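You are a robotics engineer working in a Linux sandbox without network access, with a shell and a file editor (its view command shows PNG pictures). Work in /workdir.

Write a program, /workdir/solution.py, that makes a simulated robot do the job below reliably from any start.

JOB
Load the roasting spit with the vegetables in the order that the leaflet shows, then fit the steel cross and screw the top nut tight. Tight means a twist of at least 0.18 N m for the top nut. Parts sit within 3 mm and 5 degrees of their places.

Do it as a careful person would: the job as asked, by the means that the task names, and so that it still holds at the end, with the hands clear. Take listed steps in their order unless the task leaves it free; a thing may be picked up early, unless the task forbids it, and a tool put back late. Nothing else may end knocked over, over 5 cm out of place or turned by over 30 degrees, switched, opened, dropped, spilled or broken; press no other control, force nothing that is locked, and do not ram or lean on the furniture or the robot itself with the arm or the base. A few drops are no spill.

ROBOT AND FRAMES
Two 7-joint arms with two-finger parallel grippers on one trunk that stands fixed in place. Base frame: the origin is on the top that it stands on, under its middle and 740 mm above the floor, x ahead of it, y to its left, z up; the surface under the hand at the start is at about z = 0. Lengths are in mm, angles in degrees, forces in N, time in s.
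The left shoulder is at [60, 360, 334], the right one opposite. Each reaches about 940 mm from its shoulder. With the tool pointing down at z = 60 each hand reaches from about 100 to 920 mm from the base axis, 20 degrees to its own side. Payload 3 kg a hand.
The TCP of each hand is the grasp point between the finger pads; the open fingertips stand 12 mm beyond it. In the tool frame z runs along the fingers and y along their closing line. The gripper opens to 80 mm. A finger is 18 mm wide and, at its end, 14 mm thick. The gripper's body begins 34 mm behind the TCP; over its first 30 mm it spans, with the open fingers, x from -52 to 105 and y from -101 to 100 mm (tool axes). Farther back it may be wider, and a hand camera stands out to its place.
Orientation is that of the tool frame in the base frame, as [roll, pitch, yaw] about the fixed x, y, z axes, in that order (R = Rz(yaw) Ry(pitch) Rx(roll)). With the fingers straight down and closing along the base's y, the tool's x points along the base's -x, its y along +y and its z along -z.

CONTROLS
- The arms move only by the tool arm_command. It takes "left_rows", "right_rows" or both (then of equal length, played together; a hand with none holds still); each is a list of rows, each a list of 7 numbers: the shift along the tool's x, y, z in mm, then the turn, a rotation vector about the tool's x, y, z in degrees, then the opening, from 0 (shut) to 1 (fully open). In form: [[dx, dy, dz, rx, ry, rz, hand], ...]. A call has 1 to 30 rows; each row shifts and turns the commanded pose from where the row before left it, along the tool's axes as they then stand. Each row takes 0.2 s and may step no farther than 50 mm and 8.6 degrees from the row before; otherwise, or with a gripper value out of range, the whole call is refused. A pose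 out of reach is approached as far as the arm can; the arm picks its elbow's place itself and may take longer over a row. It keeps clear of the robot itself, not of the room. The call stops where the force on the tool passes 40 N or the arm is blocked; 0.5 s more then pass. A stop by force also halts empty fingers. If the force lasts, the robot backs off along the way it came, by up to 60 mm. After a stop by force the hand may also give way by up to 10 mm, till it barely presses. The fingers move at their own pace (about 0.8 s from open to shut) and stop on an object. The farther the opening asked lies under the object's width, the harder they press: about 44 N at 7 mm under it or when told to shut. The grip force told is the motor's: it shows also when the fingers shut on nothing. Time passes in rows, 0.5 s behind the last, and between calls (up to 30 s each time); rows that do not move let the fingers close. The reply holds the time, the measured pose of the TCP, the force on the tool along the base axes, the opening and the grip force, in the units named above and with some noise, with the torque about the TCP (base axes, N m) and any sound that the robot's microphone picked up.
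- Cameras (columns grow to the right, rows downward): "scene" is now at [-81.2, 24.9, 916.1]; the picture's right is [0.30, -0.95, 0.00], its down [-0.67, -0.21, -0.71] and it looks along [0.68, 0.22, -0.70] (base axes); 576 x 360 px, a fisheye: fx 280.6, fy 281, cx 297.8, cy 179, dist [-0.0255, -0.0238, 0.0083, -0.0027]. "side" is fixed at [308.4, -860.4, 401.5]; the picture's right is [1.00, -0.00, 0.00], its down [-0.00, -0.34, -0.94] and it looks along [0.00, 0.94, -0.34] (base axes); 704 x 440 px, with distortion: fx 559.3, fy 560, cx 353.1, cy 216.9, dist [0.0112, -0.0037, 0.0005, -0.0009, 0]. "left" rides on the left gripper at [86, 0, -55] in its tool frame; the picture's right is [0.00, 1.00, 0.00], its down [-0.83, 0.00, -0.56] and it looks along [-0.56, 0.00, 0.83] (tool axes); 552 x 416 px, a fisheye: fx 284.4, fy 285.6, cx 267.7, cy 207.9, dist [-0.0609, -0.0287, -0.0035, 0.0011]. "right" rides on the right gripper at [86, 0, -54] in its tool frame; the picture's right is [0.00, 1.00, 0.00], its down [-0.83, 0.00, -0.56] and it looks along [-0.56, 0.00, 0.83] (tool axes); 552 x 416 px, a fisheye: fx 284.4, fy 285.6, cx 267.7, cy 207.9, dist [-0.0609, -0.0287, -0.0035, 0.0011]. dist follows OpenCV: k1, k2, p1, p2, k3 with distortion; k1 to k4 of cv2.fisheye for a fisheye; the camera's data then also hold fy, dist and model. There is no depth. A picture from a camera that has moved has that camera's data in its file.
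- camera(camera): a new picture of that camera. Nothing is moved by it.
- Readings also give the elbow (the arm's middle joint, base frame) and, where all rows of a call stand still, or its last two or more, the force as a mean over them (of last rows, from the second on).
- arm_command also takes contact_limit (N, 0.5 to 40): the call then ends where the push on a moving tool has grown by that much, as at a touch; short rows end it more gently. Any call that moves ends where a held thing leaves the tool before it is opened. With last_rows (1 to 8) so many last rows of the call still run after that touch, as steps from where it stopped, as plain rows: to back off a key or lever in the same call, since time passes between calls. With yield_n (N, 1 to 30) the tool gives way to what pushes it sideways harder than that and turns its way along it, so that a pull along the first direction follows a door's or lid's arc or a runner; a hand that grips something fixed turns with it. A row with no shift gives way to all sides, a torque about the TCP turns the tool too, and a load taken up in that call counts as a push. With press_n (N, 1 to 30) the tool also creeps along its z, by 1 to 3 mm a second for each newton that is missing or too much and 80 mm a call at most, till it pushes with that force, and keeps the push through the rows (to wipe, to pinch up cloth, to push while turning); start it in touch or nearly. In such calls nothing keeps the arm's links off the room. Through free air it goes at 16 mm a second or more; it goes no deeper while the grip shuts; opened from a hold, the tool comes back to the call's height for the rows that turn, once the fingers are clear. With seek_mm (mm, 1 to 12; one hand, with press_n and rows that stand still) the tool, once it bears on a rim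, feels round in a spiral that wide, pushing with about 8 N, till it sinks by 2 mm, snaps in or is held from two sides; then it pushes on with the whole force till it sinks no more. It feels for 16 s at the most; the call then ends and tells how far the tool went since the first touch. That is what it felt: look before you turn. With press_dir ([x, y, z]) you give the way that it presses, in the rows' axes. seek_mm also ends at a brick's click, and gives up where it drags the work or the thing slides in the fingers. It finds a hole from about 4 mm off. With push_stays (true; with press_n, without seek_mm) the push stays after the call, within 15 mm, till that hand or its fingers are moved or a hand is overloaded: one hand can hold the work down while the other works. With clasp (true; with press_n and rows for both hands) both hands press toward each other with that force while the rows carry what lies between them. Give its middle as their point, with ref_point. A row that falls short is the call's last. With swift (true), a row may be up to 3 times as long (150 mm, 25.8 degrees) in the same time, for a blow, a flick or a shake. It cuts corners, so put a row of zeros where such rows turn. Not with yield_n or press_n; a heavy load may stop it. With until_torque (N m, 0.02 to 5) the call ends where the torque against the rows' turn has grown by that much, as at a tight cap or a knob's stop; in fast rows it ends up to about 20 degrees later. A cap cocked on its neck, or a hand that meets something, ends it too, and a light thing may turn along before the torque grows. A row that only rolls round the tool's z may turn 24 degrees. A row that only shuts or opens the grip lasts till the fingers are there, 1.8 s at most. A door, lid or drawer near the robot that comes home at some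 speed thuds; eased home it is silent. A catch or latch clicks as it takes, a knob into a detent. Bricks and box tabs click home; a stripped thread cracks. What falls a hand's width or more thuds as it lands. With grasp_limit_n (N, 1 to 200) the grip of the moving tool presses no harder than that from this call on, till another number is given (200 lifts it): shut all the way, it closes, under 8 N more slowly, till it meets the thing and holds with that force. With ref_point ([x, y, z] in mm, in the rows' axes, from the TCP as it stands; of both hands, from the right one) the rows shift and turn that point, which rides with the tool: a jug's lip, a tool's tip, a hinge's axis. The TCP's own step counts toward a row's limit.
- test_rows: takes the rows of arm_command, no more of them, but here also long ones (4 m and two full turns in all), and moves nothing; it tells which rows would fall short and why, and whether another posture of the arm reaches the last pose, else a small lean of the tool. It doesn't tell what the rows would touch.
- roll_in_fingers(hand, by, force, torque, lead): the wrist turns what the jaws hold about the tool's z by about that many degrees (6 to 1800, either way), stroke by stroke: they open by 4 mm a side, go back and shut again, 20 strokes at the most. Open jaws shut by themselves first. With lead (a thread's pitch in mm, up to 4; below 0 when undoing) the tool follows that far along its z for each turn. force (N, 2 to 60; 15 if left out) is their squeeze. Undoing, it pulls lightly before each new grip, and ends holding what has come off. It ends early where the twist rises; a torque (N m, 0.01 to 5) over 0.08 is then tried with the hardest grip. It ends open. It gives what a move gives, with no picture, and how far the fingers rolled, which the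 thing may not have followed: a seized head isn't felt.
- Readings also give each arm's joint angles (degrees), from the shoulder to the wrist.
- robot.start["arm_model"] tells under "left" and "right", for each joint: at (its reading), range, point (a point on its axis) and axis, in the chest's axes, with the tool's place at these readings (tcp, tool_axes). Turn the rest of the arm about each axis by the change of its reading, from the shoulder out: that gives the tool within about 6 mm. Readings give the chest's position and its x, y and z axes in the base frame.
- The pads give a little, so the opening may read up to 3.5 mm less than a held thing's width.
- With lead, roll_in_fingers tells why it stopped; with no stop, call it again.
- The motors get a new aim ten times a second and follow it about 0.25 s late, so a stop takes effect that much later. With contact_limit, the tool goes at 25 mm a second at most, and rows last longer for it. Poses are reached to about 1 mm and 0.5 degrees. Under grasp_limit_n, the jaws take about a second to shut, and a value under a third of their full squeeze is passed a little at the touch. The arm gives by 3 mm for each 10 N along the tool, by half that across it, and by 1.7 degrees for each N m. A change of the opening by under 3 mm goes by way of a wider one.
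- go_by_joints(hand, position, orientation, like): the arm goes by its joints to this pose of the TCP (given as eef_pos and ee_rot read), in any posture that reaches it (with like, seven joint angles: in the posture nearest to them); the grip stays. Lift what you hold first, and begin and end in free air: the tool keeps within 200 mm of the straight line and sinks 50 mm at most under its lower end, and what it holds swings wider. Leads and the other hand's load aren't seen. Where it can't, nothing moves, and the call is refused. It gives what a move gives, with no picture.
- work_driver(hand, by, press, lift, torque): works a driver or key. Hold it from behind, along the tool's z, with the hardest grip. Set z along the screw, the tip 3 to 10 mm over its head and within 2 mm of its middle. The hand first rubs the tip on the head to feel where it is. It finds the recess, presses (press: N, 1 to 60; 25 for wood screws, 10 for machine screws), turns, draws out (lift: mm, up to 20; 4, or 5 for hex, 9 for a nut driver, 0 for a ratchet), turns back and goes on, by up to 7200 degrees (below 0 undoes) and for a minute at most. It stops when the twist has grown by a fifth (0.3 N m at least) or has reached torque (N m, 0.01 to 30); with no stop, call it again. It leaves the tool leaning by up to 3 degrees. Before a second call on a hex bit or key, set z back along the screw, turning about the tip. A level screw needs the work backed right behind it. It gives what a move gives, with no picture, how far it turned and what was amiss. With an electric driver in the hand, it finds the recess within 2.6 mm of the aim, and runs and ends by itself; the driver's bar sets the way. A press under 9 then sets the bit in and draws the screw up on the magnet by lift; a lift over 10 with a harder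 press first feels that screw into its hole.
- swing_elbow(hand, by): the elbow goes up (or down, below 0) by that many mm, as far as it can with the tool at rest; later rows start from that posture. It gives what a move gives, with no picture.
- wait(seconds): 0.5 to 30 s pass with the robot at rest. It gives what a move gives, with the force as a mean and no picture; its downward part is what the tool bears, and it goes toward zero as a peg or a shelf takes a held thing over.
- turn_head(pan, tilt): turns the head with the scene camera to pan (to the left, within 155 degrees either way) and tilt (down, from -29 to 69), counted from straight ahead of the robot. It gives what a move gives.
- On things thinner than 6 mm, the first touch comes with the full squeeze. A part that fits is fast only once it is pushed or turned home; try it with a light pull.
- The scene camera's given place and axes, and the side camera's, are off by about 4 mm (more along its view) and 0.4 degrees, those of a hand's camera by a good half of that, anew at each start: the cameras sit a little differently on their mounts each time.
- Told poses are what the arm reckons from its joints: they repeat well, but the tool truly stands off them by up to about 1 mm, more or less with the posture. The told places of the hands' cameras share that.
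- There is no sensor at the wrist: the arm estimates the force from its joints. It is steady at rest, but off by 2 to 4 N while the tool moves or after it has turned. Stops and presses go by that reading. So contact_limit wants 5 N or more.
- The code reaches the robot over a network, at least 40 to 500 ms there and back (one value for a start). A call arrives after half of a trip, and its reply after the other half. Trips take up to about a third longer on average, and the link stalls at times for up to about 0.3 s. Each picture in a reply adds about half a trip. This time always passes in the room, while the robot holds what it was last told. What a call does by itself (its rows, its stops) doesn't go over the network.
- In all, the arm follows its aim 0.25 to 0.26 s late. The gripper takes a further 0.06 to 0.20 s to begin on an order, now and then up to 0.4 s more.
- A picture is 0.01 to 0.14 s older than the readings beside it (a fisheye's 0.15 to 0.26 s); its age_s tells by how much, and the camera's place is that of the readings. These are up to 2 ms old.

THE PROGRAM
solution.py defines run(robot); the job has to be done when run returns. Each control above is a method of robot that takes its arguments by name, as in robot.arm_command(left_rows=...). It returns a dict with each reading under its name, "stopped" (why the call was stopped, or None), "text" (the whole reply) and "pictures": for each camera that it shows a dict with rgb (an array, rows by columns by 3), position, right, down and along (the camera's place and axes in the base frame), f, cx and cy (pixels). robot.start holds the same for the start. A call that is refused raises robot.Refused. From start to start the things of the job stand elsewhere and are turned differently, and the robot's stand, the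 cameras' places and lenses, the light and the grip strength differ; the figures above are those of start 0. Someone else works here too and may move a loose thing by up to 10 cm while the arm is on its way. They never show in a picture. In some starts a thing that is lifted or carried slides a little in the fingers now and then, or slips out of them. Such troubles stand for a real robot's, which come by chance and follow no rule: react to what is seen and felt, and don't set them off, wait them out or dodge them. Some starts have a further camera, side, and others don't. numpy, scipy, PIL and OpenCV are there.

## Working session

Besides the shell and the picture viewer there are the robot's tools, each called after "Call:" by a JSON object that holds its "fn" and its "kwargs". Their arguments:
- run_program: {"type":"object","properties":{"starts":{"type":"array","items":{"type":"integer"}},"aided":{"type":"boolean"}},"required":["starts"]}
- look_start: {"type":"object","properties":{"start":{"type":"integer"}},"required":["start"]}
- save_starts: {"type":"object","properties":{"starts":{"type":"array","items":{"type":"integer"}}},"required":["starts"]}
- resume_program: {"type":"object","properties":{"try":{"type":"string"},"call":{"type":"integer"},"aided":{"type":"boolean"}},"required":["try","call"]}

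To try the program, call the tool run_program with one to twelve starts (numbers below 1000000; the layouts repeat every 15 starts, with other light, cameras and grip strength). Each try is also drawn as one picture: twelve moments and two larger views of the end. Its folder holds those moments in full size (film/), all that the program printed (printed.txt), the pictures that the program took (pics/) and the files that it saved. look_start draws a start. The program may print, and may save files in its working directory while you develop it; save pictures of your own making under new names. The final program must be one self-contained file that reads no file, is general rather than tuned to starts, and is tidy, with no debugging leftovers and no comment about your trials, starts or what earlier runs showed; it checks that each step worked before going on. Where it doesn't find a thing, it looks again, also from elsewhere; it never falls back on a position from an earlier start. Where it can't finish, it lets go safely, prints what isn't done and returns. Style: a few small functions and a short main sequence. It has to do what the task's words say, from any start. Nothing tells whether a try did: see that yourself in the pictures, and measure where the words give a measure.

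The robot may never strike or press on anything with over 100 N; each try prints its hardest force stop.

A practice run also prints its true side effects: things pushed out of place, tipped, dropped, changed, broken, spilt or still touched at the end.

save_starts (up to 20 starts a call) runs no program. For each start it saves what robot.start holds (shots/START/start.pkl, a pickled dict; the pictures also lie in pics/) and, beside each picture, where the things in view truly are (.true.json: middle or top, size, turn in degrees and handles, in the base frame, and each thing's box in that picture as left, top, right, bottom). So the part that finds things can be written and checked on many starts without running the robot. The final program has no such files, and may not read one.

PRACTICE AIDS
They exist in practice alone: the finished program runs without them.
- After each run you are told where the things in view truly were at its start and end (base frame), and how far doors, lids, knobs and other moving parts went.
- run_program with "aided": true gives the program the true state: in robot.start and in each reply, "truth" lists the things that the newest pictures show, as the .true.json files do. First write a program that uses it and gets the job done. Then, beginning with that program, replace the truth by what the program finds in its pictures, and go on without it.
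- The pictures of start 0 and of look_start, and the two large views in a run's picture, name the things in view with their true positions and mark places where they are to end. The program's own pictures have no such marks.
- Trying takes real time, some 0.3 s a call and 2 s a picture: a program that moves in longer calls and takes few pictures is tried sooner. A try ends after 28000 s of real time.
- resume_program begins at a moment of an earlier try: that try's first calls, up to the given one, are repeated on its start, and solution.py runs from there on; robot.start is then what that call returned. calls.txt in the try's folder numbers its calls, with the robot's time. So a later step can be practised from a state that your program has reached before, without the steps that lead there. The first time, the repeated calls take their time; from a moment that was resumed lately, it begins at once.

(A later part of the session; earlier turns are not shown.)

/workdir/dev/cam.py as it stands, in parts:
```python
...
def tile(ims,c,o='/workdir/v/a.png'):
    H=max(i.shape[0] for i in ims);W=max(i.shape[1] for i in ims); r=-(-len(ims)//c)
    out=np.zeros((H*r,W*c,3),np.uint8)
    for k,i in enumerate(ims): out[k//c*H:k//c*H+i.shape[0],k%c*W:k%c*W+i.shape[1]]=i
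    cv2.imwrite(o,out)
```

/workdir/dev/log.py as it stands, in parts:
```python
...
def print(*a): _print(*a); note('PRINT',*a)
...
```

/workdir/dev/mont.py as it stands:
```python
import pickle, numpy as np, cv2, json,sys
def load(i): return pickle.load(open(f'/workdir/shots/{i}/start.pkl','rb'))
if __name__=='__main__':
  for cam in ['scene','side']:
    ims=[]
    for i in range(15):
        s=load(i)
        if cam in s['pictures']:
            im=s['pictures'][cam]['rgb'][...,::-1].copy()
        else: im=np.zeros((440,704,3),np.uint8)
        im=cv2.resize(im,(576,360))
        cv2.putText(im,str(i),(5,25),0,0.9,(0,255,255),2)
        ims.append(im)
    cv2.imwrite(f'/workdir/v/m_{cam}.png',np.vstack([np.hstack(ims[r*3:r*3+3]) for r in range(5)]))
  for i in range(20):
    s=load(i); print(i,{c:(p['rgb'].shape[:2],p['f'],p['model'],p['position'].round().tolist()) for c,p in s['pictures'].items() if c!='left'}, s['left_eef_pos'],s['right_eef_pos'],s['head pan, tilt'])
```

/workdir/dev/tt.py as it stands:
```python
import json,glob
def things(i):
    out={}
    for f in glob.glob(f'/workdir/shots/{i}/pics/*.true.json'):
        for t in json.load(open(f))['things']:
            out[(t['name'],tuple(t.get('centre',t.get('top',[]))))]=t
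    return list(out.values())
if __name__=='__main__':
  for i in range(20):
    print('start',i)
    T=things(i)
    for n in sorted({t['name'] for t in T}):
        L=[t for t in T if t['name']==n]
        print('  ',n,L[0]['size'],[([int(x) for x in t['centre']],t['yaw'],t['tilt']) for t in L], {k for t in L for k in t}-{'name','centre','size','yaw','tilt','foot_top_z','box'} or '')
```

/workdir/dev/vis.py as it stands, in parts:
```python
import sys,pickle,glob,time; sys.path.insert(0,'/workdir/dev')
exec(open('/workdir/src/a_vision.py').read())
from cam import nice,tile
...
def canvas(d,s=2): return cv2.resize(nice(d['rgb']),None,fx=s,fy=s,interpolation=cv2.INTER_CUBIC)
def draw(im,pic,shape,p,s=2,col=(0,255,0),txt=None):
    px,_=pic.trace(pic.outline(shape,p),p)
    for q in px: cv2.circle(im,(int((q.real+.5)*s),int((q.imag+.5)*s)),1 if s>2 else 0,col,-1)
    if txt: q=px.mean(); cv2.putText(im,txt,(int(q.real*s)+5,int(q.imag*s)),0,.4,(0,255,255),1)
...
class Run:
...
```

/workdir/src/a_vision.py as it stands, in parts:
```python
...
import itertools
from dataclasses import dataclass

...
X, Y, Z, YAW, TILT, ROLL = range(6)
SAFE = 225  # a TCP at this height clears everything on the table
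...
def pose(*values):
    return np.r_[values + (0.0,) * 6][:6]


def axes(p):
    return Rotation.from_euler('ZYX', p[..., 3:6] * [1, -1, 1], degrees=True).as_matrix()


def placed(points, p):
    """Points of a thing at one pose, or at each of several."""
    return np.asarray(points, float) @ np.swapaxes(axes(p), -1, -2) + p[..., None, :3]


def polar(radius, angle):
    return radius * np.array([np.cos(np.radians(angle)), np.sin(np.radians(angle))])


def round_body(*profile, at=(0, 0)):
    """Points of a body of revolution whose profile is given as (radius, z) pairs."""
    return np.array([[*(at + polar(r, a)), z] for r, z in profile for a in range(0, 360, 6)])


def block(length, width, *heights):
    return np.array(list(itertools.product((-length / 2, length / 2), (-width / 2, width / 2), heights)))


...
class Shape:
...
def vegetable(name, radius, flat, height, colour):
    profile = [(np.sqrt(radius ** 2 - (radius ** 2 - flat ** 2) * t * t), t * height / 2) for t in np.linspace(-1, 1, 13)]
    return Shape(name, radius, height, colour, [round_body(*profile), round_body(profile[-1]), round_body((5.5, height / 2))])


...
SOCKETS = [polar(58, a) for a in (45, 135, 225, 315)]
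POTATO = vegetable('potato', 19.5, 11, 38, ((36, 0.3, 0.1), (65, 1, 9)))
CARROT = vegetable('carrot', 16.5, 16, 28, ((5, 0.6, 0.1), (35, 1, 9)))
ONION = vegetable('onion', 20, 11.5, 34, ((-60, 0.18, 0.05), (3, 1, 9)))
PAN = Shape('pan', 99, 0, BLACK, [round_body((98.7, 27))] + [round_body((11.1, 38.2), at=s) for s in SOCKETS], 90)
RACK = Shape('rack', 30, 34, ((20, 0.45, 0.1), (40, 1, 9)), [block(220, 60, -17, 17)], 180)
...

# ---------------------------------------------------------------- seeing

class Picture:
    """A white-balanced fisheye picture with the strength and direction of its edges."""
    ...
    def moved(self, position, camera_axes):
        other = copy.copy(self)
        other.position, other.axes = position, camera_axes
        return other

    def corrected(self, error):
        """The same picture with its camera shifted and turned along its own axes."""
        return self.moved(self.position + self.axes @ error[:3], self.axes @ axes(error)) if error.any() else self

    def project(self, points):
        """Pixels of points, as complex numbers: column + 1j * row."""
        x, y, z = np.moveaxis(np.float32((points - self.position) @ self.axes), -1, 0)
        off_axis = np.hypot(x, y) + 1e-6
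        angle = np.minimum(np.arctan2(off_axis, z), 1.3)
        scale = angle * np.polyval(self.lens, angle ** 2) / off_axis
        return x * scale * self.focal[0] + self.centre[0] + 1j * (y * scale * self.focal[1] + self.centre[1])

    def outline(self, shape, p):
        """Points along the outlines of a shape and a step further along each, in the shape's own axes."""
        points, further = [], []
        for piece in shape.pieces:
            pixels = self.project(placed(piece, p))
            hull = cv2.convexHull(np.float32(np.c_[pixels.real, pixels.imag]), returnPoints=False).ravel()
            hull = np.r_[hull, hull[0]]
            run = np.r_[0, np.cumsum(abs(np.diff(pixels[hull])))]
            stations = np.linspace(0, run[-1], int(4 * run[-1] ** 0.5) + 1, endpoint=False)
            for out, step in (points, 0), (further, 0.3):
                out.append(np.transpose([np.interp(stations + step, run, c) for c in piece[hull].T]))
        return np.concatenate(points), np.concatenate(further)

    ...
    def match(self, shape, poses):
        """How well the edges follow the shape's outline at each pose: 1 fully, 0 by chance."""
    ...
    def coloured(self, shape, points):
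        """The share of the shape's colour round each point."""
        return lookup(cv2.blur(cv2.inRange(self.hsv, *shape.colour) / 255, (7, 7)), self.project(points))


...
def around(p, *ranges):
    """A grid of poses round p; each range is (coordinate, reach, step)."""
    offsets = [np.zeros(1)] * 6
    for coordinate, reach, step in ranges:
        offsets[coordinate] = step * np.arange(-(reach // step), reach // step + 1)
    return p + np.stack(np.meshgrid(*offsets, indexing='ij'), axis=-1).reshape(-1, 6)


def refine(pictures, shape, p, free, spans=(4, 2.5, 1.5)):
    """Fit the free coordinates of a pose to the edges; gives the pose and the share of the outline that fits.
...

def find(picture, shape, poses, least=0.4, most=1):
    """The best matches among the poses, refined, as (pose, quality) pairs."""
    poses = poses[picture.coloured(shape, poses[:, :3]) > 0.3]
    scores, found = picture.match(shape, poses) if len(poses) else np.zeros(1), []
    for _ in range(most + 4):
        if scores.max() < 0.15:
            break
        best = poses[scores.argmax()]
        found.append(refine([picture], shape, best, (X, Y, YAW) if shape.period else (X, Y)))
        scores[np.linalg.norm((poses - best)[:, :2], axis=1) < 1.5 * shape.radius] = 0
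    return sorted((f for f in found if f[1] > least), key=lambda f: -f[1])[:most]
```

```bash
cd /workdir/dev && python - <<'E'
import pickle
for s in (3,8):
  L=pickle.load(open(f'/workdir/runs/008_start{s}/log.pkl','rb'))
  for n,name,kw,r in L:
    if name=='look': continue
    h='left' if 'left_rows' in kw or kw.get('camera')=='left' else 'right'
    print(n,name,r.get('clock'),r.get(h+'_eef_pos'),r.get(h+'_ee_rot'),r.get(h+'_force'),r.get(h+'_joint angles'))
print(L[-2][3].keys()); print(L[-2][3]['text']); print(L[-2][3]['truth'][:2])
E
cat e7.py | head -50; grep -n "def move" -A22 lib1.py | head -60
```

```text
1 arm_command 2.0 [420.3, 460.0, 329.7] [-179.9, -25.2, -165.0] [1.7, -0.1, 0.7] [-18.2, -13.9, 2.5, 131.7, 0.4, 87.4, -0.9]
2 arm_command 5.5 [420.4, -299.8, 329.9] [-179.9, -25.0, -170.1] [-1.1, -0.1, 2.9] [18.1, -15.8, -8.0, 133.3, -1.8, 87.2, 1.5]
3 turn_head 6.8 [420.5, -299.7, 329.9] [-179.9, -25.0, -170.1] [-1.0, 0.4, 3.4] [18.1, -15.7, -8.0, 133.3, -1.8, 87.2, 1.5]
4 wait 8.0 [420.5, -299.7, 329.9] [-179.9, -25.0, -170.1] [-1.4, 0.1, 3.5] [18.1, -15.7, -8.0, 133.3, -1.8, 87.2, 1.5]
5 camera None None None None None
6 arm_command 11.5 [349.9, 291.0, 329.7] [180.0, -24.6, 180.0] [1.2, 0.7, 0.7] [-4.8, -29.4, 13.8, 144.8, 9.1, 88.6, 3.6]
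7 camera None None None None None
8 arm_command 15.0 [376.8, 243.3, 750.3] [179.8, 20.1, 159.8] [0.2, -0.4, -0.2] [0.8, -33.5, 9.0, 91.2, 8.7, 101.9, -7.7]
9 arm_command 16.5 [349.1, -249.2, 329.9] [179.9, -24.9, -179.8] [-1.1, 0.2, 1.5] [21.6, -26.7, -4.7, 143.5, 5.4, 86.9, 16.3]
10 camera None None None None None
11 arm_command 19.1 [269.9, -10.6, 225.7] [179.8, -10.0, 156.0] [1.0, -2.1, 2.0] [33.1, -14.9, 23.4, 150.6, 21.8, 46.8, 64.2]
12 camera None None None None None
13 arm_command 22.4 [331.9, 45.4, 224.7] [179.8, -35.0, -123.6] [-0.4, 0.1, 1.2] [36.2, 19.6, 21.8, 108.3, -5.5, 88.6, 4.6]
14 camera None None None None None
15 arm_command 25.9 [351.0, -78.6, 224.3] [-179.9, 5.1, -43.8] [1.2, 1.7, -1.4] [35.5, -14.9, 7.4, 152.6, 10.3, 42.9, -101.2]
16 camera None None None None None
17 arm_command 29.3 [305.1, -7.0, 223.9] [179.7, -10.0, 36.2] [4.6, 0.3, -1.8] [48.2, -14.1, 8.0, 155.0, -3.4, 29.7, -157.2]
18 camera None None None None None
1 arm_command 2.0 [420.1, 459.5, 329.9] [180.0, -25.1, -165.0] [-0.5, -1.5, -2.3] [13.2, -15.8, -26.7, 131.8, -5.4, 87.7, 5.4]
2 arm_command 5.9 [420.3, -300.0, 329.4] [180.0, -25.0, -169.7] [-0.3, 0.6, -2.2] [18.0, -15.7, -7.8, 133.4, -1.8, 87.2, 1.1]
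3 turn_head 7.3 [420.4, -300.0, 329.4] [180.0, -25.0, -169.7] [-0.1, 0.5, -1.5] [18.0, -15.7, -7.8, 133.4, -1.8, 87.2, 1.1]
4 wait 8.5 [420.4, -300.0, 329.4] [180.0, -25.0, -169.7] [-0.1, 0.4, -1.4] [18.0, -15.7, -7.8, 133.4, -1.8, 87.2, 1.1]
5 camera None None None None None
6 arm_command 11.4 [349.6, 590.9, 329.4] [179.8, -24.7, 179.9] [0.6, -0.8, -1.0] [5.7, -21.6, -34.3, 135.4, -22.0, 86.7, -18.4]
7 camera None None None None None
8 arm_command 15.5 [379.1, 244.5, 750.4] [180.0, 20.1, 160.4] [1.2, -1.1, -0.1] [22.6, -32.5, -1.2, 91.2, -1.4, 101.1, 1.3]
9 arm_command 18.4 [350.9, 51.6, 330.1] [179.8, -25.0, -179.9] [-0.1, -0.2, -1.5] [34.7, 2.5, 13.4, 114.7, 18.1, 80.6, 42.2]
10 camera None None None None None
11 arm_command 20.8 [260.8, 284.3, 226.0] [-179.9, -10.0, 171.0] [-1.1, -0.5, -0.9] [57.5, 29.8, 15.4, 93.6, 2.6, 59.4, 78.7]
12 camera None None None None None
13 arm_command 23.4 [286.0, 322.8, 224.7] [-179.9, -24.7, -141.9] [0.9, -0.9, -2.1] [62.7, 68.4, 20.2, 25.0, -4.9, 108.6, 35.0]
dict_keys(['position', 'axes', 'hand', 'error', 'width'])
def run(robot):
    L,R=Hand(robot,'left'),Hand(robot,'right')
    L.move([283,-10,280,-90,0],[380,245,300,-20,0]); L.move([380,245,750,-20,20]); L.snap('park'); robot.turn_head(pan=0,tilt=66); L.snap('park','scene')
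    for p in[(177,232),(202,304),(238,372),(205,362),(226,358),(395,386),(326,412),(257,439),(376,312),(341,443)]:
        az=np.degrees(np.arctan2(360-p[1],60-p[0])); R.test([*p,230,az,0],[*p,28,az,0])
    for p in[(237,310),(237,228),(319,310)]:
      for az in(45,135,225):
        R.test([*p,330,az,0],[*p,131,az,0])
    R.g=60; n=[233.3,-335.3]
    R.move([300,-326,130,8,-40]); R.snap('nut'); R.move([*n,70,8,-38]); R.snap('nut'); R.move([*n,18,8,-38],step=15); R.snap('nut'); R.snap('nut','side'); R.grip(0)
    n=[300,-170]
    R.move([233.3,-335.3,50,8,-38],[*n,50,38,-38]); R.move([*n,18.5,38,-38],step=8); R.grip(60); R.move([*n,90,38,-38],[*n,70,38,0]); R.snap('nut'); R.move([*n,15,38,0],step=15); R.grip(0); R.snap('nut')
    P=[282.2,-10.35]
    R.move([*n,220,38,0],[*P,220,90,0],[*P,196,90,0]); R.snap('nut'); R.snap('nut','side')
    R.move([*P,180,90,0],step=1,contact_limit=6); R.snap('nut'); R.snap('nut','side')
    R.last=robot.arm_command(right_rows=[[0]*7]*5,press_n=6); R.rep('press')
    for i in range(4):
        t=time.time()
        R.last=robot.roll_in_fingers(hand='right',by=1080,force=20,torque=0.3,lead=1.25); R.rep('roll %.1f'%(time.time()-t)); r=R.snap('nut'); R.snap('nut','side'); print(r['truth'][0])
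        if 'twist' in R.last['text']: break
17:    def move(s,h,p=None,R=None,g=1.0,step=45,astep=8,**kw):
18-        p0,R0=s.pose(h)
19-        p=p0 if p is None else np.array(p,float); R=R0 if R is None else R
20-        rv=Rot.from_matrix(R0.T@R).as_rotvec(degrees=True)
21-        n=int(max(1,np.ceil(np.linalg.norm(p-p0)/step),np.ceil(np.linalg.norm(rv)/astep)))
22-        rows=[];Rc=R0
23-        for i in range(n):
24-            rows.append([*map(float,Rc.T@(p-p0)/n),*map(float,rv/n),g]); Rc=Rc@Rot.from_rotvec(rv/n,degrees=True).as_matrix()
25-        for i in range(0,n,30):
26-            t=time.time()
27-            s.last=s.r.arm_command(**{h+'_rows':rows[i:i+30]},**kw)
28-            if s.last['stopped']: break
29-        p1,R1=s.pose(h)
30-        print(h,'move',p,'err',p1-p,'ang %.2f'%np.degrees(Rot.from_matrix(R1.T@R).magnitude()),'F',s.last[h+'_force'],'w',s.last[h+'_gripper_width'],'q',s.last[h+'_joint angles'],s.last['stopped'],'t',s.last['clock'],'real %.1f'%(time.time()-t))
31-        return s.last
32-    def look(s,h,target,dist,R,name):
33-        p=np.array(target)-R@(CAM+dist*CAMDIR)
34-        s.move(h,p,R); return s.snap(h,name)
35-    def snap(s,cam,name):
36-        r=s.r.camera(camera=cam)
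37-        d={k:v for k,v in s.last.items() if k!='pictures'}
38-        d.update({k:v for k,v in r.items() if k!='pictures'})
39-        d['pic']=dict(r['pictures'][cam]); d['cam']=cam
--
108:    def move(s,h,p=None,R=None,g=1.0,step=45,astep=8,**kw):
109-        p0,R0=s.cmd[h]
110-        p=p0 if p is None else np.array(p,float); R=R0 if R is None else R
111-        rv=Rot.from_matrix(R0.T@R).as_rotvec(degrees=True)
112-        n=int(max(1,np.ceil(np.linalg.norm(p-p0)/step),np.ceil(np.linalg.norm(rv)/astep)))
113-        rows=[];Rc=R0
114-        for i in range(n):
115-            rows.append([*map(float,Rc.T@(p-p0)/n),*map(float,rv/n),g]); Rc=Rc@Rot.from_rotvec(rv/n,degrees=True).as_matrix()
116-        for i in range(0,n,30):
117-            s.last=s.r.arm_command(**{h+'_rows':rows[i:i+30]},**kw)
118-            if s.last['stopped']: break
119-        p1,R1=s.pose(h)
120-        s.cmd[h]=(p,R)
121-        if s.last['stopped']:
122-            d=(p-p0)/np.linalg.norm(p-p0); s.cmd[h]=(p0+d*(d@(p1-p0)),R)
123-        if np.linalg.norm(p1-s.cmd[h][0])>3: s.cmd[h]=(p1,R1); print('RESYNC')
124-        extra(s.last)
125-        print(h,'move',p,'err',p1-p,'ang',Rot.from_matrix(R1@R.T).as_rotvec(degrees=True),'F',s.last[h+'_force'],'w',s.last[h+'_gripper_width'],(s.last['stopped'] or '')[:60],'t',s.last['clock'],s.last.get('heard',''))
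126-        return s.last
127-
128-def extra(r):
129-    for l in r['text'].split('\n'):
130-        k=l.split(':')[0]Traceback (most recent call last):
  File "<stdin>", line 8, in <module>
KeyError: 'text'
```

```bash
cd /workdir && python - <<'E'
s=open('src/a_vision.py').read()
s=s.replace("vegetable('potato', 19.5, 11, 38","vegetable('potato', 20, 12.6, 38").replace("vegetable('carrot', 16.5, 16, 28","vegetable('carrot', 15.8, 15.7, 28").replace("vegetable('onion', 20, 11.5, 34","vegetable('onion', 20, 11.7, 34").replace("round_body((5.5, height / 2))","round_body((4.8, height / 2))")
open('src/a_vision.py','w').write(s)
E
cd dev && cat > t7.py <<'E'
from vis import *
obs={'board':[],'rack':[]}
G=((90,.3,.1),(140,1,9))
def board(v): return Shape('board',114,8,G,[block(v[0],v[1],-4,4)],180)
def rack(v): return Shape('rack',30,34,RACK.colour,[block(v[0],v[1],-17,17)],180)
for d in sorted(glob.glob('/workdir/runs/008*')):
    r=Run(d); c=np.load(d+'/cal.npy')
    if 16 not in r.ns: continue
    for n in (10,12,14,16):
        pic=r.pic(n).corrected(c[6:])
        if n>12: obs['board']+=[(pic,p) for p,q in find(pic,board([300,228]),around(pose(320,c[1]+310,4),(X,120,5),(Y,120,5),(YAW,90,2)),least=.4)]
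        else: obs['rack']+=[(pic,p) for p,q in find(pic,RACK,around(pose(420,c[1]-250,17),(X,120,5),(Y,120,5),(YAW,90,2)),least=.6)]
for name,mk,v in('board',board,[300,228.]),('rack',rack,[220,60.]):
    v=np.array(v); f=lambda v: np.mean([refine([pic],mk(v),p,(X,Y,YAW),(4,2,1.5))[1] for pic,p in obs[name]])
    for it in range(3):
      for k in range(2):
        g=np.arange(-4,4.1,1)/(1+it); q=[f(v+np.eye(2)[k]*x) for x in g]; w=np.exp((q-np.max(q))/.004); v[k]+=w@g/w.sum()
      print(name,len(obs[name]),v,f(v))
E
python t7.py
```

```text
board 13 [296.42 224.05] 0.5955467437294755
board 13 [295.96 222.9 ] 0.5998851617692285
board 13 [295.87 222.64] 0.6002864698615925
rack 13 [219.4  59.6] 0.8287711363727122
rack 13 [219.17  59.53] 0.8293619726978119
rack 13 [219.16  59.58] 0.8279398794768116
```

```bash
cd /workdir && cp src/a_vision.py dev/a_vision_old.py && python - <<'E'
s=open('src/a_vision.py').read()
a=s.index("def polar("); b=s.index("# ---------------------------------------------------------------- seeing")
s=s[:a]+'''def pose_of(position, matrix):
    yaw, tilt, roll = np.arctan2(matrix[[1, 2, 2], [0, 0, 1]], [matrix[0, 0], np.hypot(*matrix[:2, 0]), matrix[2, 2]])
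    return np.r_[position, np.degrees([yaw, tilt, roll])]


def joined(frame, p):
    """A pose given in a frame, as seen from outside that frame."""
    return pose_of(placed([p[:3]], frame)[0], axes(frame) @ axes(p))


def inverse(p):
    return pose_of(-p[:3] @ axes(p), axes(p).T)


def raised(p, by):
    return p + pose(0, 0, by)


def apart(p, q):
    """Level distance."""
    return np.linalg.norm(p[..., :2] - q[..., :2], axis=-1)


def polar(radius, angle):
    return radius * np.array([np.cos(np.radians(angle)), np.sin(np.radians(angle))])


def round_body(*profile, at=(0, 0)):
    """Points of a body of revolution whose profile is given as (radius, z) pairs."""
    return np.array([[*(at + polar(r, a)), z] for r, z in profile for a in range(0, 360, 6)])


def rod(radius, bottom, top, *ends, at=(0, 0)):
    return round_body(*[(radius, z) for z in np.linspace(bottom, top, 8)], *ends, at=at)


def block(length, width, height):
    """Points along the level edges of a block."""
    grid = np.array(list(itertools.product(np.linspace(-1, 1, 31), np.linspace(-1, 1, 31), (-1, 1))))
    return grid[abs(grid[:, :2]).max(axis=1) == 1] * [length / 2, width / 2, height / 2]


@dataclass(eq=False)
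class Shape:
    name: str
    width: float        # where the fingers take it
    height: float
    colour: tuple       # lowest and highest hue, saturation and brightness
    pieces: list        # convex clouds of points whose outlines show as edges
    least: float        # the share of the outline that must show
    period: float = 0   # the turn after which it looks the same again; 0 if round
    pinch: float = 0    # how far above its middle the fingers take it

    @property
    def radius(self):
        return apart(np.concatenate(self.pieces), pose()).max()


def vegetable(name, width, flat, height, colour):
    profile = [(np.sqrt(width ** 2 - (width ** 2 - flat ** 2) * t * t) / 2, t * height / 2) for t in np.linspace(-1, 1, 13)]
    return Shape(name, width, height, colour, [round_body(*profile), round_body(profile[-1]), round_body((4.8, height / 2))], 0.5)


BLACK = (-90, 0, 0), (270, 1, 0.4)
STEEL = (-90, 0, 0.1), (270, 0.25, 9)
SOCKETS = [polar(58, a) for a in (45, 135, 225, 315)]   # far left, near left, near right, far right
PAN_FLOOR, SOCKET_TOP, SKEWER_TOP, POST_TOP = 12, 38.2, 162, 176
POST = rod(4, 40, POST_TOP - 3, (2.5, POST_TOP))
PAN = Shape('pan', 198, 0, BLACK, [round_body((98.7, 27))] + [round_body((11.1, SOCKET_TOP), at=s) for s in SOCKETS], 0.25, 90)
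BOARD = Shape('board', 222, 8, ((85, 0.25, 0.05), (145, 1, 9)), [block(296, 222, 8)], 0.35, 180)
RACK = Shape('rack', 60, 34, ((20, 0.45, 0.1), (40, 1, 9)), [block(219.5, 59.7, 34)], 0.5, 180)
SLEEVE = Shape('sleeve', 18, 135, BLACK, [rod(9, -67.5, 67.5)], 0.55, pinch=55.5)
SKEWER = Shape('skewer', 6, 150, STEEL, [rod(3, -75, 71, (1, 75))], 0.4, pinch=55)
POTATO = vegetable('potato', 40, 25.2, 38, ((36, 0.3, 0.1), (65, 1, 9)))
CARROT = vegetable('carrot', 31.6, 31.4, 28, ((5, 0.6, 0.1), (35, 1, 9)))
ONION = vegetable('onion', 40, 23.4, 34, ((-60, 0.18, 0.05), (3, 1, 9)))
CROSS = Shape('cross', 28, 19, STEEL, [round_body((14, 9.5)), round_body((4.4, 9.5))]
              + [round_body((r, -2.5), at=s) for s in SOCKETS for r in (11, 3.6)]
              + [placed(block(96, 12, 0), pose(0, 0, -3.5, a)) for a in (45, 135)], 0.42, 90, pinch=4.5)
NUT = Shape('nut', 33, 20, BLACK, [round_body((16.5, -4), (16.5, 10))], 0.7, pinch=3)


'''+s[b:]
a=s.index("def find(")
s=s[:a]+'''def find(pictures, shape, poses, free=(X, Y, YAW), most=1):
    """The poses, refined, at which the shape shows best."""
    poses = poses[pictures[0].coloured(shape, poses[:, :3]) > 0.3]
    if not len(poses):
        return []
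    scores, found = np.mean([picture.match(shape, poses) for picture in pictures], axis=0), []
    while scores.max() > 0.15 and len(found) < most + 3:
        best = poses[scores.argmax()]
        found.append(refine(pictures, shape, best, free))
        scores[apart(poses, best) < 10 + shape.width / 2] = 0
    return [p for p, quality in sorted(found, key=lambda f: -f[1])[:most] if quality > shape.least]
'''
s=s.replace('''    def outline(self, shape, p):''','''    def shows(self, points):
        """Whether the points lie in the part of a hand camera's picture that the fingers leave clear."""
        pixels = self.project(points)
        off_centre = (pixels - complex(*self.centre)) / self.focal[0]
        return np.all((pixels.imag > 0) & (off_centre.imag < 0.26) & (abs(off_centre) < 0.85))

    def outline(self, shape, p):''')
s=s.replace("from dataclasses import dataclass","from dataclasses import dataclass, replace")
open('src/a_vision.py','w').write(s)
E
cat > src/b_hand.py <<'E'


# ---------------------------------------------------------------- moving

class Setback(Exception):
    """A step did not work."""


class Hand:
    """One arm. It keeps count of its commanded pose, since rows are steps from that pose."""

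    DOWN = np.diag([-1.0, 1, -1])
    CAMERA = np.array([-85.7, 0, 55])

    def __init__(self, robot, side):
        self.robot, self.side, self.reply = robot, side, robot.start
        self.shoulder = np.add(robot.start['chest position'], robot.start['arm_model'][side]['point'][0])
        self.pose = self.measured()
        self.opening = self.reading('gripper_width')
        self.camera_error = pose()
        self.load = None    # the thing in the fingers, with its pose in the hand's frame

    def reading(self, name):
        return self.reply[f'{self.side}_{name}']

    def measured(self):
        tool = Rotation.from_euler('xyz', self.reading('ee_rot'), degrees=True).as_matrix()
        return self.unwound(pose_of(self.reading('eef_pos'), tool @ self.DOWN))

    def bearing(self, p):
        return np.angle(complex(*(p[:2] - self.shoulder[:2])), deg=True)

    def unwound(self, p):
        """The same pose with its yaw nearest to the middle of the wrist's range."""
        middle = self.bearing(p) + 45
        return pose(*p[:3], middle + (p[YAW] - middle + 180) % 360 - 180, *p[4:])

    def reaches(self, p):
        """Whether the arm can come down on this pose with its elbow up."""
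        up, outward = axes(p)[:, 2], np.r_[polar(1, self.bearing(p)), 0]
        across = outward - up * (up @ outward)
        wrist = p[:3] + 207 * up - 88 * across / np.linalg.norm(across) - self.shoulder
        return np.hypot(*wrist[:2]) > 222 and np.linalg.norm(wrist) < 690 and -85 < p[YAW] - self.bearing(p) < 165

    def room(self, p, points, opening):
        """The distance of each point from the hand at this pose."""
        gap = opening / 2
        boxes = np.array([[(-9, gap, -12), (9, gap + 14, 34)], [(-11, gap, 10), (11, gap + 28, 34)],      # fingers
                          [(-20, 0, 34), (20, 101, 100)], [(-31, 0, 43), (31, 101, 100)],                 # body
                          [(-115, 0, 50), (52, 20, 95)], [(-50, 0, 100), (50, 50, 260)]])                 # camera, wrist
        local = placed(points, inverse(p))[:, None]
        local[..., Y] = abs(local[..., Y])
        return np.linalg.norm(local - np.clip(local, boxes[:, 0], boxes[:, 1]), axis=2).min(axis=1)

    def path(self, way, step, turn):
        """Poses from the present one through those of the way, on arcs round the shoulder."""
        path = [self.pose]
        for goal in way:
            start = path[-1]
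            here, there = (complex(*(p[:2] - self.shoulder[:2])) for p in (start, goal))
            length = np.hypot(abs(np.log(there / here)) * max(abs(here), abs(there)), goal[Z] - start[Z])
            count = int(max(length / step, np.linalg.norm((goal - start)[3:]) / turn)) + 1
            for share in np.arange(1, count + 1) / count:
                spot = complex(*self.shoulder[:2]) + here * (there / here) ** share
                path.append(np.r_[spot.real, spot.imag, (start + (goal - start) * share)[2:]])
        return path

    def rows(self, path):
        tools = axes(np.array(path)) @ self.DOWN
        rows = [[*(before.T @ shift[:3]), *Rotation.from_matrix(before.T @ after).as_rotvec(degrees=True), min(self.opening / 80, 1)]
                for shift, before, after in zip(np.diff(path, axis=0), tools, tools[1:])]
        return {f'{self.side}_rows': np.array(rows).tolist()}

    def can_go(self, *way):
        return 'fall short' not in self.robot.test_rows(**self.rows(self.path(way, 150, 45)))['text']

    def take_reply(self, reply):
        """Bring the counted pose toward the measured one; tells whether the call ran to its end."""
        self.reply = reply
        arrived = not reply['stopped'] and 'out of reach' not in reply['text']
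        error = self.measured() - self.pose
        self.pose = self.pose + error * np.where(arrived & (abs(error) < [2, 2, 2, 1, 1, 1]), 0.2, 1)
        return arrived

    def try_move(self, *way, step=45, **options):
        way += way[-1:]
        while way:
            path = self.path(way, step, 8)
            path, way = path[:31], path[31:]
            reply = self.robot.arm_command(**self.rows(path), **options)
            self.pose = path[-1]
            if not self.take_reply(reply):
                return False
        return True

    def move(self, *way, **options):
        if not self.try_move(*way, **options):
            raise Setback(f'the {self.side} arm stopped short: {self.reply["stopped"] or "out of reach"}')

    def safe_height(self):
        return SAFE + (max(self.load.shape.height / 2 - self.load.pose[Z] - 30, 0) if self.load else 0)

    def route(self, goal):
        """Up, across and down."""
        return [raised(p, max(self.safe_height() - p[Z], 0)) for p in (self.pose, goal)] + [goal]

    def travel(self, goal):
        self.move(*self.route(goal))

    def rise(self):
        self.move(self.route(self.pose)[0])

    def park(self):
        inward = -20 * np.sign(self.shoulder[Y])
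        if self.pose[Z] < 740:
            self.travel(pose(*(self.shoulder[:2] + polar(340, inward)), 750, inward, 20))

    def grip(self, opening):
        self.opening = opening
        self.take_reply(self.robot.arm_command(**self.rows([self.pose] * 2)))

    def holds(self, shape):
        return abs(self.reading('gripper_width') + 1 - shape.width) < 3.5

    def look(self):
        picture = Picture(self.robot.camera(camera=self.side)['pictures'][self.side])
        return picture.moved(placed([self.CAMERA], self.measured())[0], picture.axes).corrected(self.camera_error)

    def view(self, spot, yaw, tilt, aside=0, above=0):
        """The pose from which the camera has a spot of the table in the clear part of its picture."""
        p = pose(0, 0, self.safe_height() + above, yaw, tilt)
        camera = placed([self.CAMERA], p)[0]
        p[:2] = spot[:2] - camera[:2] - polar(camera[Z] * np.tan(np.radians(tilt + 21)), yaw) + polar(aside, yaw + 90)
        return self.unwound(p)

    def look_from(self, views):
        """A picture from the first of the views that the arm reaches, or None."""
        for view in views:
            if self.reaches(view) and self.can_go(*self.route(view)):
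                self.travel(view)
                return self.look()
        return None
E
cat > src/c_table.py <<'E'


# ---------------------------------------------------------------- what stands on the table

STOCK = {BOARD: 1, RACK: 1, SLEEVE: 1, SKEWER: 4, POTATO: 4, CARROT: 4, ONION: 4, CROSS: 1, NUT: 1}
RACK_SLOTS = {SLEEVE: ([82], 34), SKEWER: ([-85, -45, -5, 35], 6)}     # places along the rack, height of the foot


@dataclass(eq=False)
class Thing:
    shape: Shape
    pose: np.ndarray

    def points(self):
        return placed(np.concatenate(self.shape.pieces)[1::4], self.pose)


class Table:
    """The pan, the parts fitted to it (in the pan's frame) and the loose things, as last seen."""

    def __init__(self, shoulders):
        self.pan, self.fitted, self.loose, self.shoulders = None, [], [], shoulders
        self.trunk = [rod(45, 0, 400)] + [rod(85, 0, 400, at=shoulder[:2]) for shoulder in shoulders]
        self.far_side = 0

    def all(self, shape):
        return [thing for thing in self.loose if thing.shape is shape]

    def missing(self, shape):
        return STOCK[shape] - sum(thing.shape is shape for thing in self.loose + self.fitted)

    def level(self, poses):
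        """The height of the surface under each pose."""
        level = np.where(apart(poses, self.pan) < PAN.width / 2, PAN_FLOOR, 0.0)
        for board in self.all(BOARD):
            inside = abs(placed(poses[:, :3], inverse(board.pose))) < BOARD.pieces[0].max(axis=0)
            level[inside[:, X] & inside[:, Y]] = BOARD.height
        return level

    def stands(self, shape, centre, reach):
        """The poses round the centre in which a thing may stand."""
        if shape in RACK_SLOTS:
            slots, foot = RACK_SLOTS[shape]
            feet = [joined(rack.pose, pose(x, 0, foot - RACK.height / 2)) for rack in self.all(RACK) for x in np.outer(slots, (1, -1)).flat]
            poses = np.reshape([around(p, (Y, 2, 1), (X, 2, 1), (TILT, 2, 1), (ROLL, 2, 1)) for p in feet], (-1, 6))
        else:
            step = reach / (45 if shape in (BOARD, RACK) else 75)
            poses = around(pose(*centre[:2]), (X, reach, step), (Y, reach, step), (YAW, shape.period / 2, 4))
            poses = poses[apart(poses, self.pan) > PAN.width / 2 + 10]
            poses[:, Z] = self.level(poses)
        poses[:, :3] = placed([[0, 0, shape.height / 2]], poses)[:, 0]
        return poses

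    def update(self, picture, centre, reach):
        """Find anew the things round the centre, and those that are missing."""
        self.loose = [t for t in self.loose if apart(t.pose, centre) > reach - 10 or not picture.shows(t.points())]
        for shape in filter(self.missing, STOCK):
            poses = self.stands(shape, centre, reach)
            for known in self.all(shape):
                poses = poses[apart(poses, known.pose) > 25]
            free = (TILT, ROLL) if shape in RACK_SLOTS else (X, Y, YAW)
            self.loose += [Thing(shape, p) for p in find([picture], shape, poses, free, self.missing(shape))]
        self.far_side = max([self.far_side] + [thing.points()[:, X].max() for thing in self.loose])

    def obstacles(self, but=None):
        """Clouds of points to keep clear of. The last is a slope behind the things, where the leaflet may stand."""
        spit = PAN.pieces + [POST] + [part.points() for part in self.fitted]
        pegs = [placed(rod(4, 17, 49, at=(x, 0))[::10], rack.pose) for rack in self.all(RACK) for x in (-82, 82)]
        slope = np.array([[self.far_side + 10 + z / 2, y, z] for y in range(-600, 800, 20) for z in range(0, 300, 20)])
        return [placed(points, self.pan) for points in spit] + [t.points() for t in self.loose if t is not but] + pegs + self.trunk + [slope]

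    def hand_poses(self, hand, thing, holds):
        """The poses at which a hand has room to hold a thing in one of the ways given, the best first."""
        clouds, options = self.obstacles(but=thing), []
        points, starts = np.concatenate(clouds), np.cumsum([0] + [len(cloud) for cloud in clouds[:-1]])
        for hold, yaw in itertools.product(holds, range(0, 360, thing.shape.period or 15)):
            p = hand.unwound(joined(joined(thing.pose, pose(0, 0, 0, yaw)), inverse(hold)))
            if hand.reaches(p):
                room = np.minimum(*(hand.room(q, points, thing.shape.width + PLAY) for q in (p, hover(p))))
                crowding = np.exp(-np.minimum.reduceat(room, starts) / 8).sum()
                if room.min() > 3:
                    options.append((crowding + abs(p[TILT]) / 100 + abs(p[YAW] - hand.bearing(p) - 20) / 400, p))
        return [p for _, p in sorted(options, key=lambda option: option[0])]

    def free_spots(self, shape, near):
        """Level spots with room for a thing, handy for the right arm, the nearest first."""
        spots = around(pose(*self.pan[:2]), (X, 200, 20), (Y, 600, 20))
        left, right = (apart(spots, shoulder) for shoulder in self.shoulders)
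        spots = spots[(spots[:, X] > 180) & (spots[:, X] < self.far_side) & (left > 240) & (right > 335) & (right < 720)]
        spots[:, Z] = self.level(spots) + shape.height / 2
        points = np.concatenate(self.obstacles())
        return sorted((p for p in spots if apart(points, p).min() > shape.radius + 15), key=lambda p: apart(p, near))


def hover(p):
    return p + pose(*axes(p)[:, 2] * 60)


def hold(shape, tilt):
    """The pose of a thing in the frame of a hand that took it at this tilt."""
    return inverse(joined(pose(0, 0, shape.pinch, 0, tilt), pose(0, 0, 5)))
E
sed -i 's/^SAFE = 225 .*/SAFE = 225  # a TCP at this height clears everything on the table\nPLAY = 18   # the fingers open this much wider than a thing/' src/a_vision.py
sed -i "s#exec(open('/workdir/src/a_vision.py').read())#for _f in ('a_vision','b_hand','c_table'): exec(compile(open(f'/workdir/src/{_f}.py').read(),f'/workdir/src/{_f}.py','exec'))#" dev/vis.py
cd dev && cat > t8.py <<'E'
import vis
from vis import *
Q=[]
_r=vis.refine
def refine2(pics,shape,*a,**k):
    o=_r(pics,shape,*a,**k); Q.append((shape.name,o[1])); return o
vis.refine=refine2
ims=[]
for d in sorted(glob.glob('/workdir/runs/008*')):
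    r=Run(d); c=np.load(d+'/cal.npy'); L=r.pic(7); R=r.pic(10).corrected(c[6:]); T=things(int(d.split('start')[1]))
    tb=Table([np.array([60,360,334]),np.array([60,-360,334])]); tb.pan=c[:6]; Q.clear(); t=time.time()
    tb.update(L,pose(320,c[1]+310),260); Q.append(('|',0)); tb.update(R,pose(320,c[1]-230),260)
    print(d[-7:],'%.0fs'%(time.time()-t),{s.name:tb.missing(s) for s in STOCK if tb.missing(s)},*[n[:4]+':'+','.join('%d'%(100*q) for _,q in g) for n,g in itertools.groupby(Q,lambda x:x[0])])
    print('     rods err',[round(min(np.linalg.norm(np.array(x['centre'])-t.pose[:3]) for x in T),1) for t in tb.all(SKEWER)+tb.all(SLEEVE)])
E
python t8.py
```

```text
_start1 23s {'skewer': 4} boar:94,34,36,25 rack:49,48,48,45 pota:66,75,68,68 carr:84,93,93,88 onio:81,82,74,83,22,28 cros:17,17,16,14 nut:70,41,54,50 |:0 rack:89,61,57,45 slee:90 skew:35 cros:64,21,25,21
     rods err [np.float64(1.0)]
start11 21s {'skewer': 4} boar:64,32,21 rack:49,48,49,47 pota:69,70,78,75 carr:91,84,97,89,50,20 onio:71,80,77,75,44 cros:19,15,17,16 nut:97,97,33,32 |:0 rack:87,57,51,37 slee:70 cros:65,25,25,23
     rods err [np.float64(2.4)]
start13 23s {'skewer': 4} boar:48,22,21 rack:49,46,46,35 pota:74,75,80,70,32 carr:85,93,80,90,41,39,35 onio:81,77,69,72,36,40 cros:16,14,17,24 nut:93,62,65,41 |:0 rack:90,62,53,47 slee:77 cros:73,27,29,28
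     rods err [np.float64(0.9)]
start14 23s {'sleeve': 1, 'skewer': 4} boar:57,29,24,14 rack:51,47,49,47 pota:73,83,73,78 carr:91,97,90,87,22 onio:81,80,76,81 cros:23,17,17,16 nut:97,98,60,67 |:0 cros:75,30,27,22
     rods err []
_start2 20s {'sleeve': 1, 'skewer': 4} boar:98,39,34 rack:50,48,47,33 pota:83,80,70,85 carr:85,93,87,86,32 onio:82,82,80,78 cros:14,18,16,22 nut:67,61,83,66 |:0 cros:60,18,25,19
     rods err []
_start3 20s {'skewer': 3} boar:84,41,34 rack:47,46,46,48 pota:81,75,80,62 carr:91,85,93,89 onio:81,79,77,78 cros:16,18,15,16 nut:74,58,96,57 |:0 rack:87,59,55,46 slee:86 skew:49 cros:63,27,24,22
     rods err [np.float64(21.6), np.float64(1.1)]
_start4 21s {'sleeve': 1, 'skewer': 4} boar:92,30,36 rack:48,50,47,51 pota:76,76,80,85 carr:86,87,89,90 onio:78,77,82,80 cros:13,19,15,14 nut:81,70,53,64 |:0 cros:62,26,24,24
     rods err []
_start5 20s {'sleeve': 1, 'skewer': 4} boar:97,49,32,14 rack:49,51,49,48 pota:71,77,87,79 carr:88,82,89,91 onio:73,80,74,76 cros:22,15,19,16 nut:72,77,67,61 |:0 cros:83,32,15,31
     rods err []
_start6 21s {'sleeve': 1, 'skewer': 4} boar:98,36,33,18 rack:50,50,47,47 pota:70,76,68,80,37 carr:98,91,87,86,38,44,44 onio:87,88,82,76,29,40 cros:17,15,16,18 nut:98,56,66,43 |:0 cros:66,19,20,20
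     rods err []
_start7 24s {'sleeve': 1, 'skewer': 4} boar:96,37,36 rack:50,50,47,48 pota:76,69,65,73,44,34 carr:84,85,84,91,46,45 onio:91,82,87,87,34,33 cros:18,18,29,27 nut:66,80,57,62 |:0 cros:74,29,19,16
     rods err []
_start8 25s {'sleeve': 1, 'skewer': 4} boar:81,47,30 rack:49,50,47,48 pota:75,71,80,71,44,36 carr:86,84,86,91,48,41 onio:80,81,83,86,29 cros:16,17,19,21 nut:77,77,63,53 |:0 cros:61,28,18,24
     rods err []
_start9 21s {'sleeve': 1, 'skewer': 4} boar:96,37,36,18 rack:49,47,50,28 pota:87,68,72,69 carr:87,84,94,91,45,39,34 onio:82,80,90,82,34,44 cros:17,21,17,16 nut:83,86,66,37 |:0 cros:62,24,24
     rods err []
```

```bash
cd /workdir/dev && cat > t9.py <<'E'
from vis import *
ims=[]
for s in (1,13,4):
    d=f'/workdir/runs/008_start{s}'; r=Run(d); c=np.load(d+'/cal.npy'); R=r.pic(10).corrected(c[6:]); T=things(s)
    S=5; im=canvas(R.data,S); raw=im.copy(); g=cv2.resize(np.uint8(abs(R.grain)*255),None,fx=S,fy=S,interpolation=0)[...,None].repeat(3,2)
    P=[pose(*t['centre']) for t in T if t['name']=='skewer']
    for p in P: draw(g,R,SKEWER,p,S); print(R.coloured(SKEWER,p[None,:3]),R.match(SKEWER,around(p,(X,3,.5),(Y,3,.5),(TILT,2,1),(ROLL,2,1))).max())
    c=R.project(np.mean(P,0)[:3]); x,y=int(c.real*S),int(c.imag*S)
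    ims+=[i[y-200:y+250,x-450:x+450] for i in(raw,g)]
tile(ims,2)
E
python t9.py
```

```text
[0.02] 0.6809558530967484
[0.14] 0.5287770637088847
[0.] 0.5506656451537143
[0.02] 0.5744970580090251
[0.] 0.44579328080998804
[0.] 0.4492049032137167
[0.] 0.542437607332622
[0.] 0.5502230245010975
[0.16] 0.3812965832608815
[0.04] 0.2768840203530554
[0.] 0.24227768344112716
[0.] 0.3568270527278995
```

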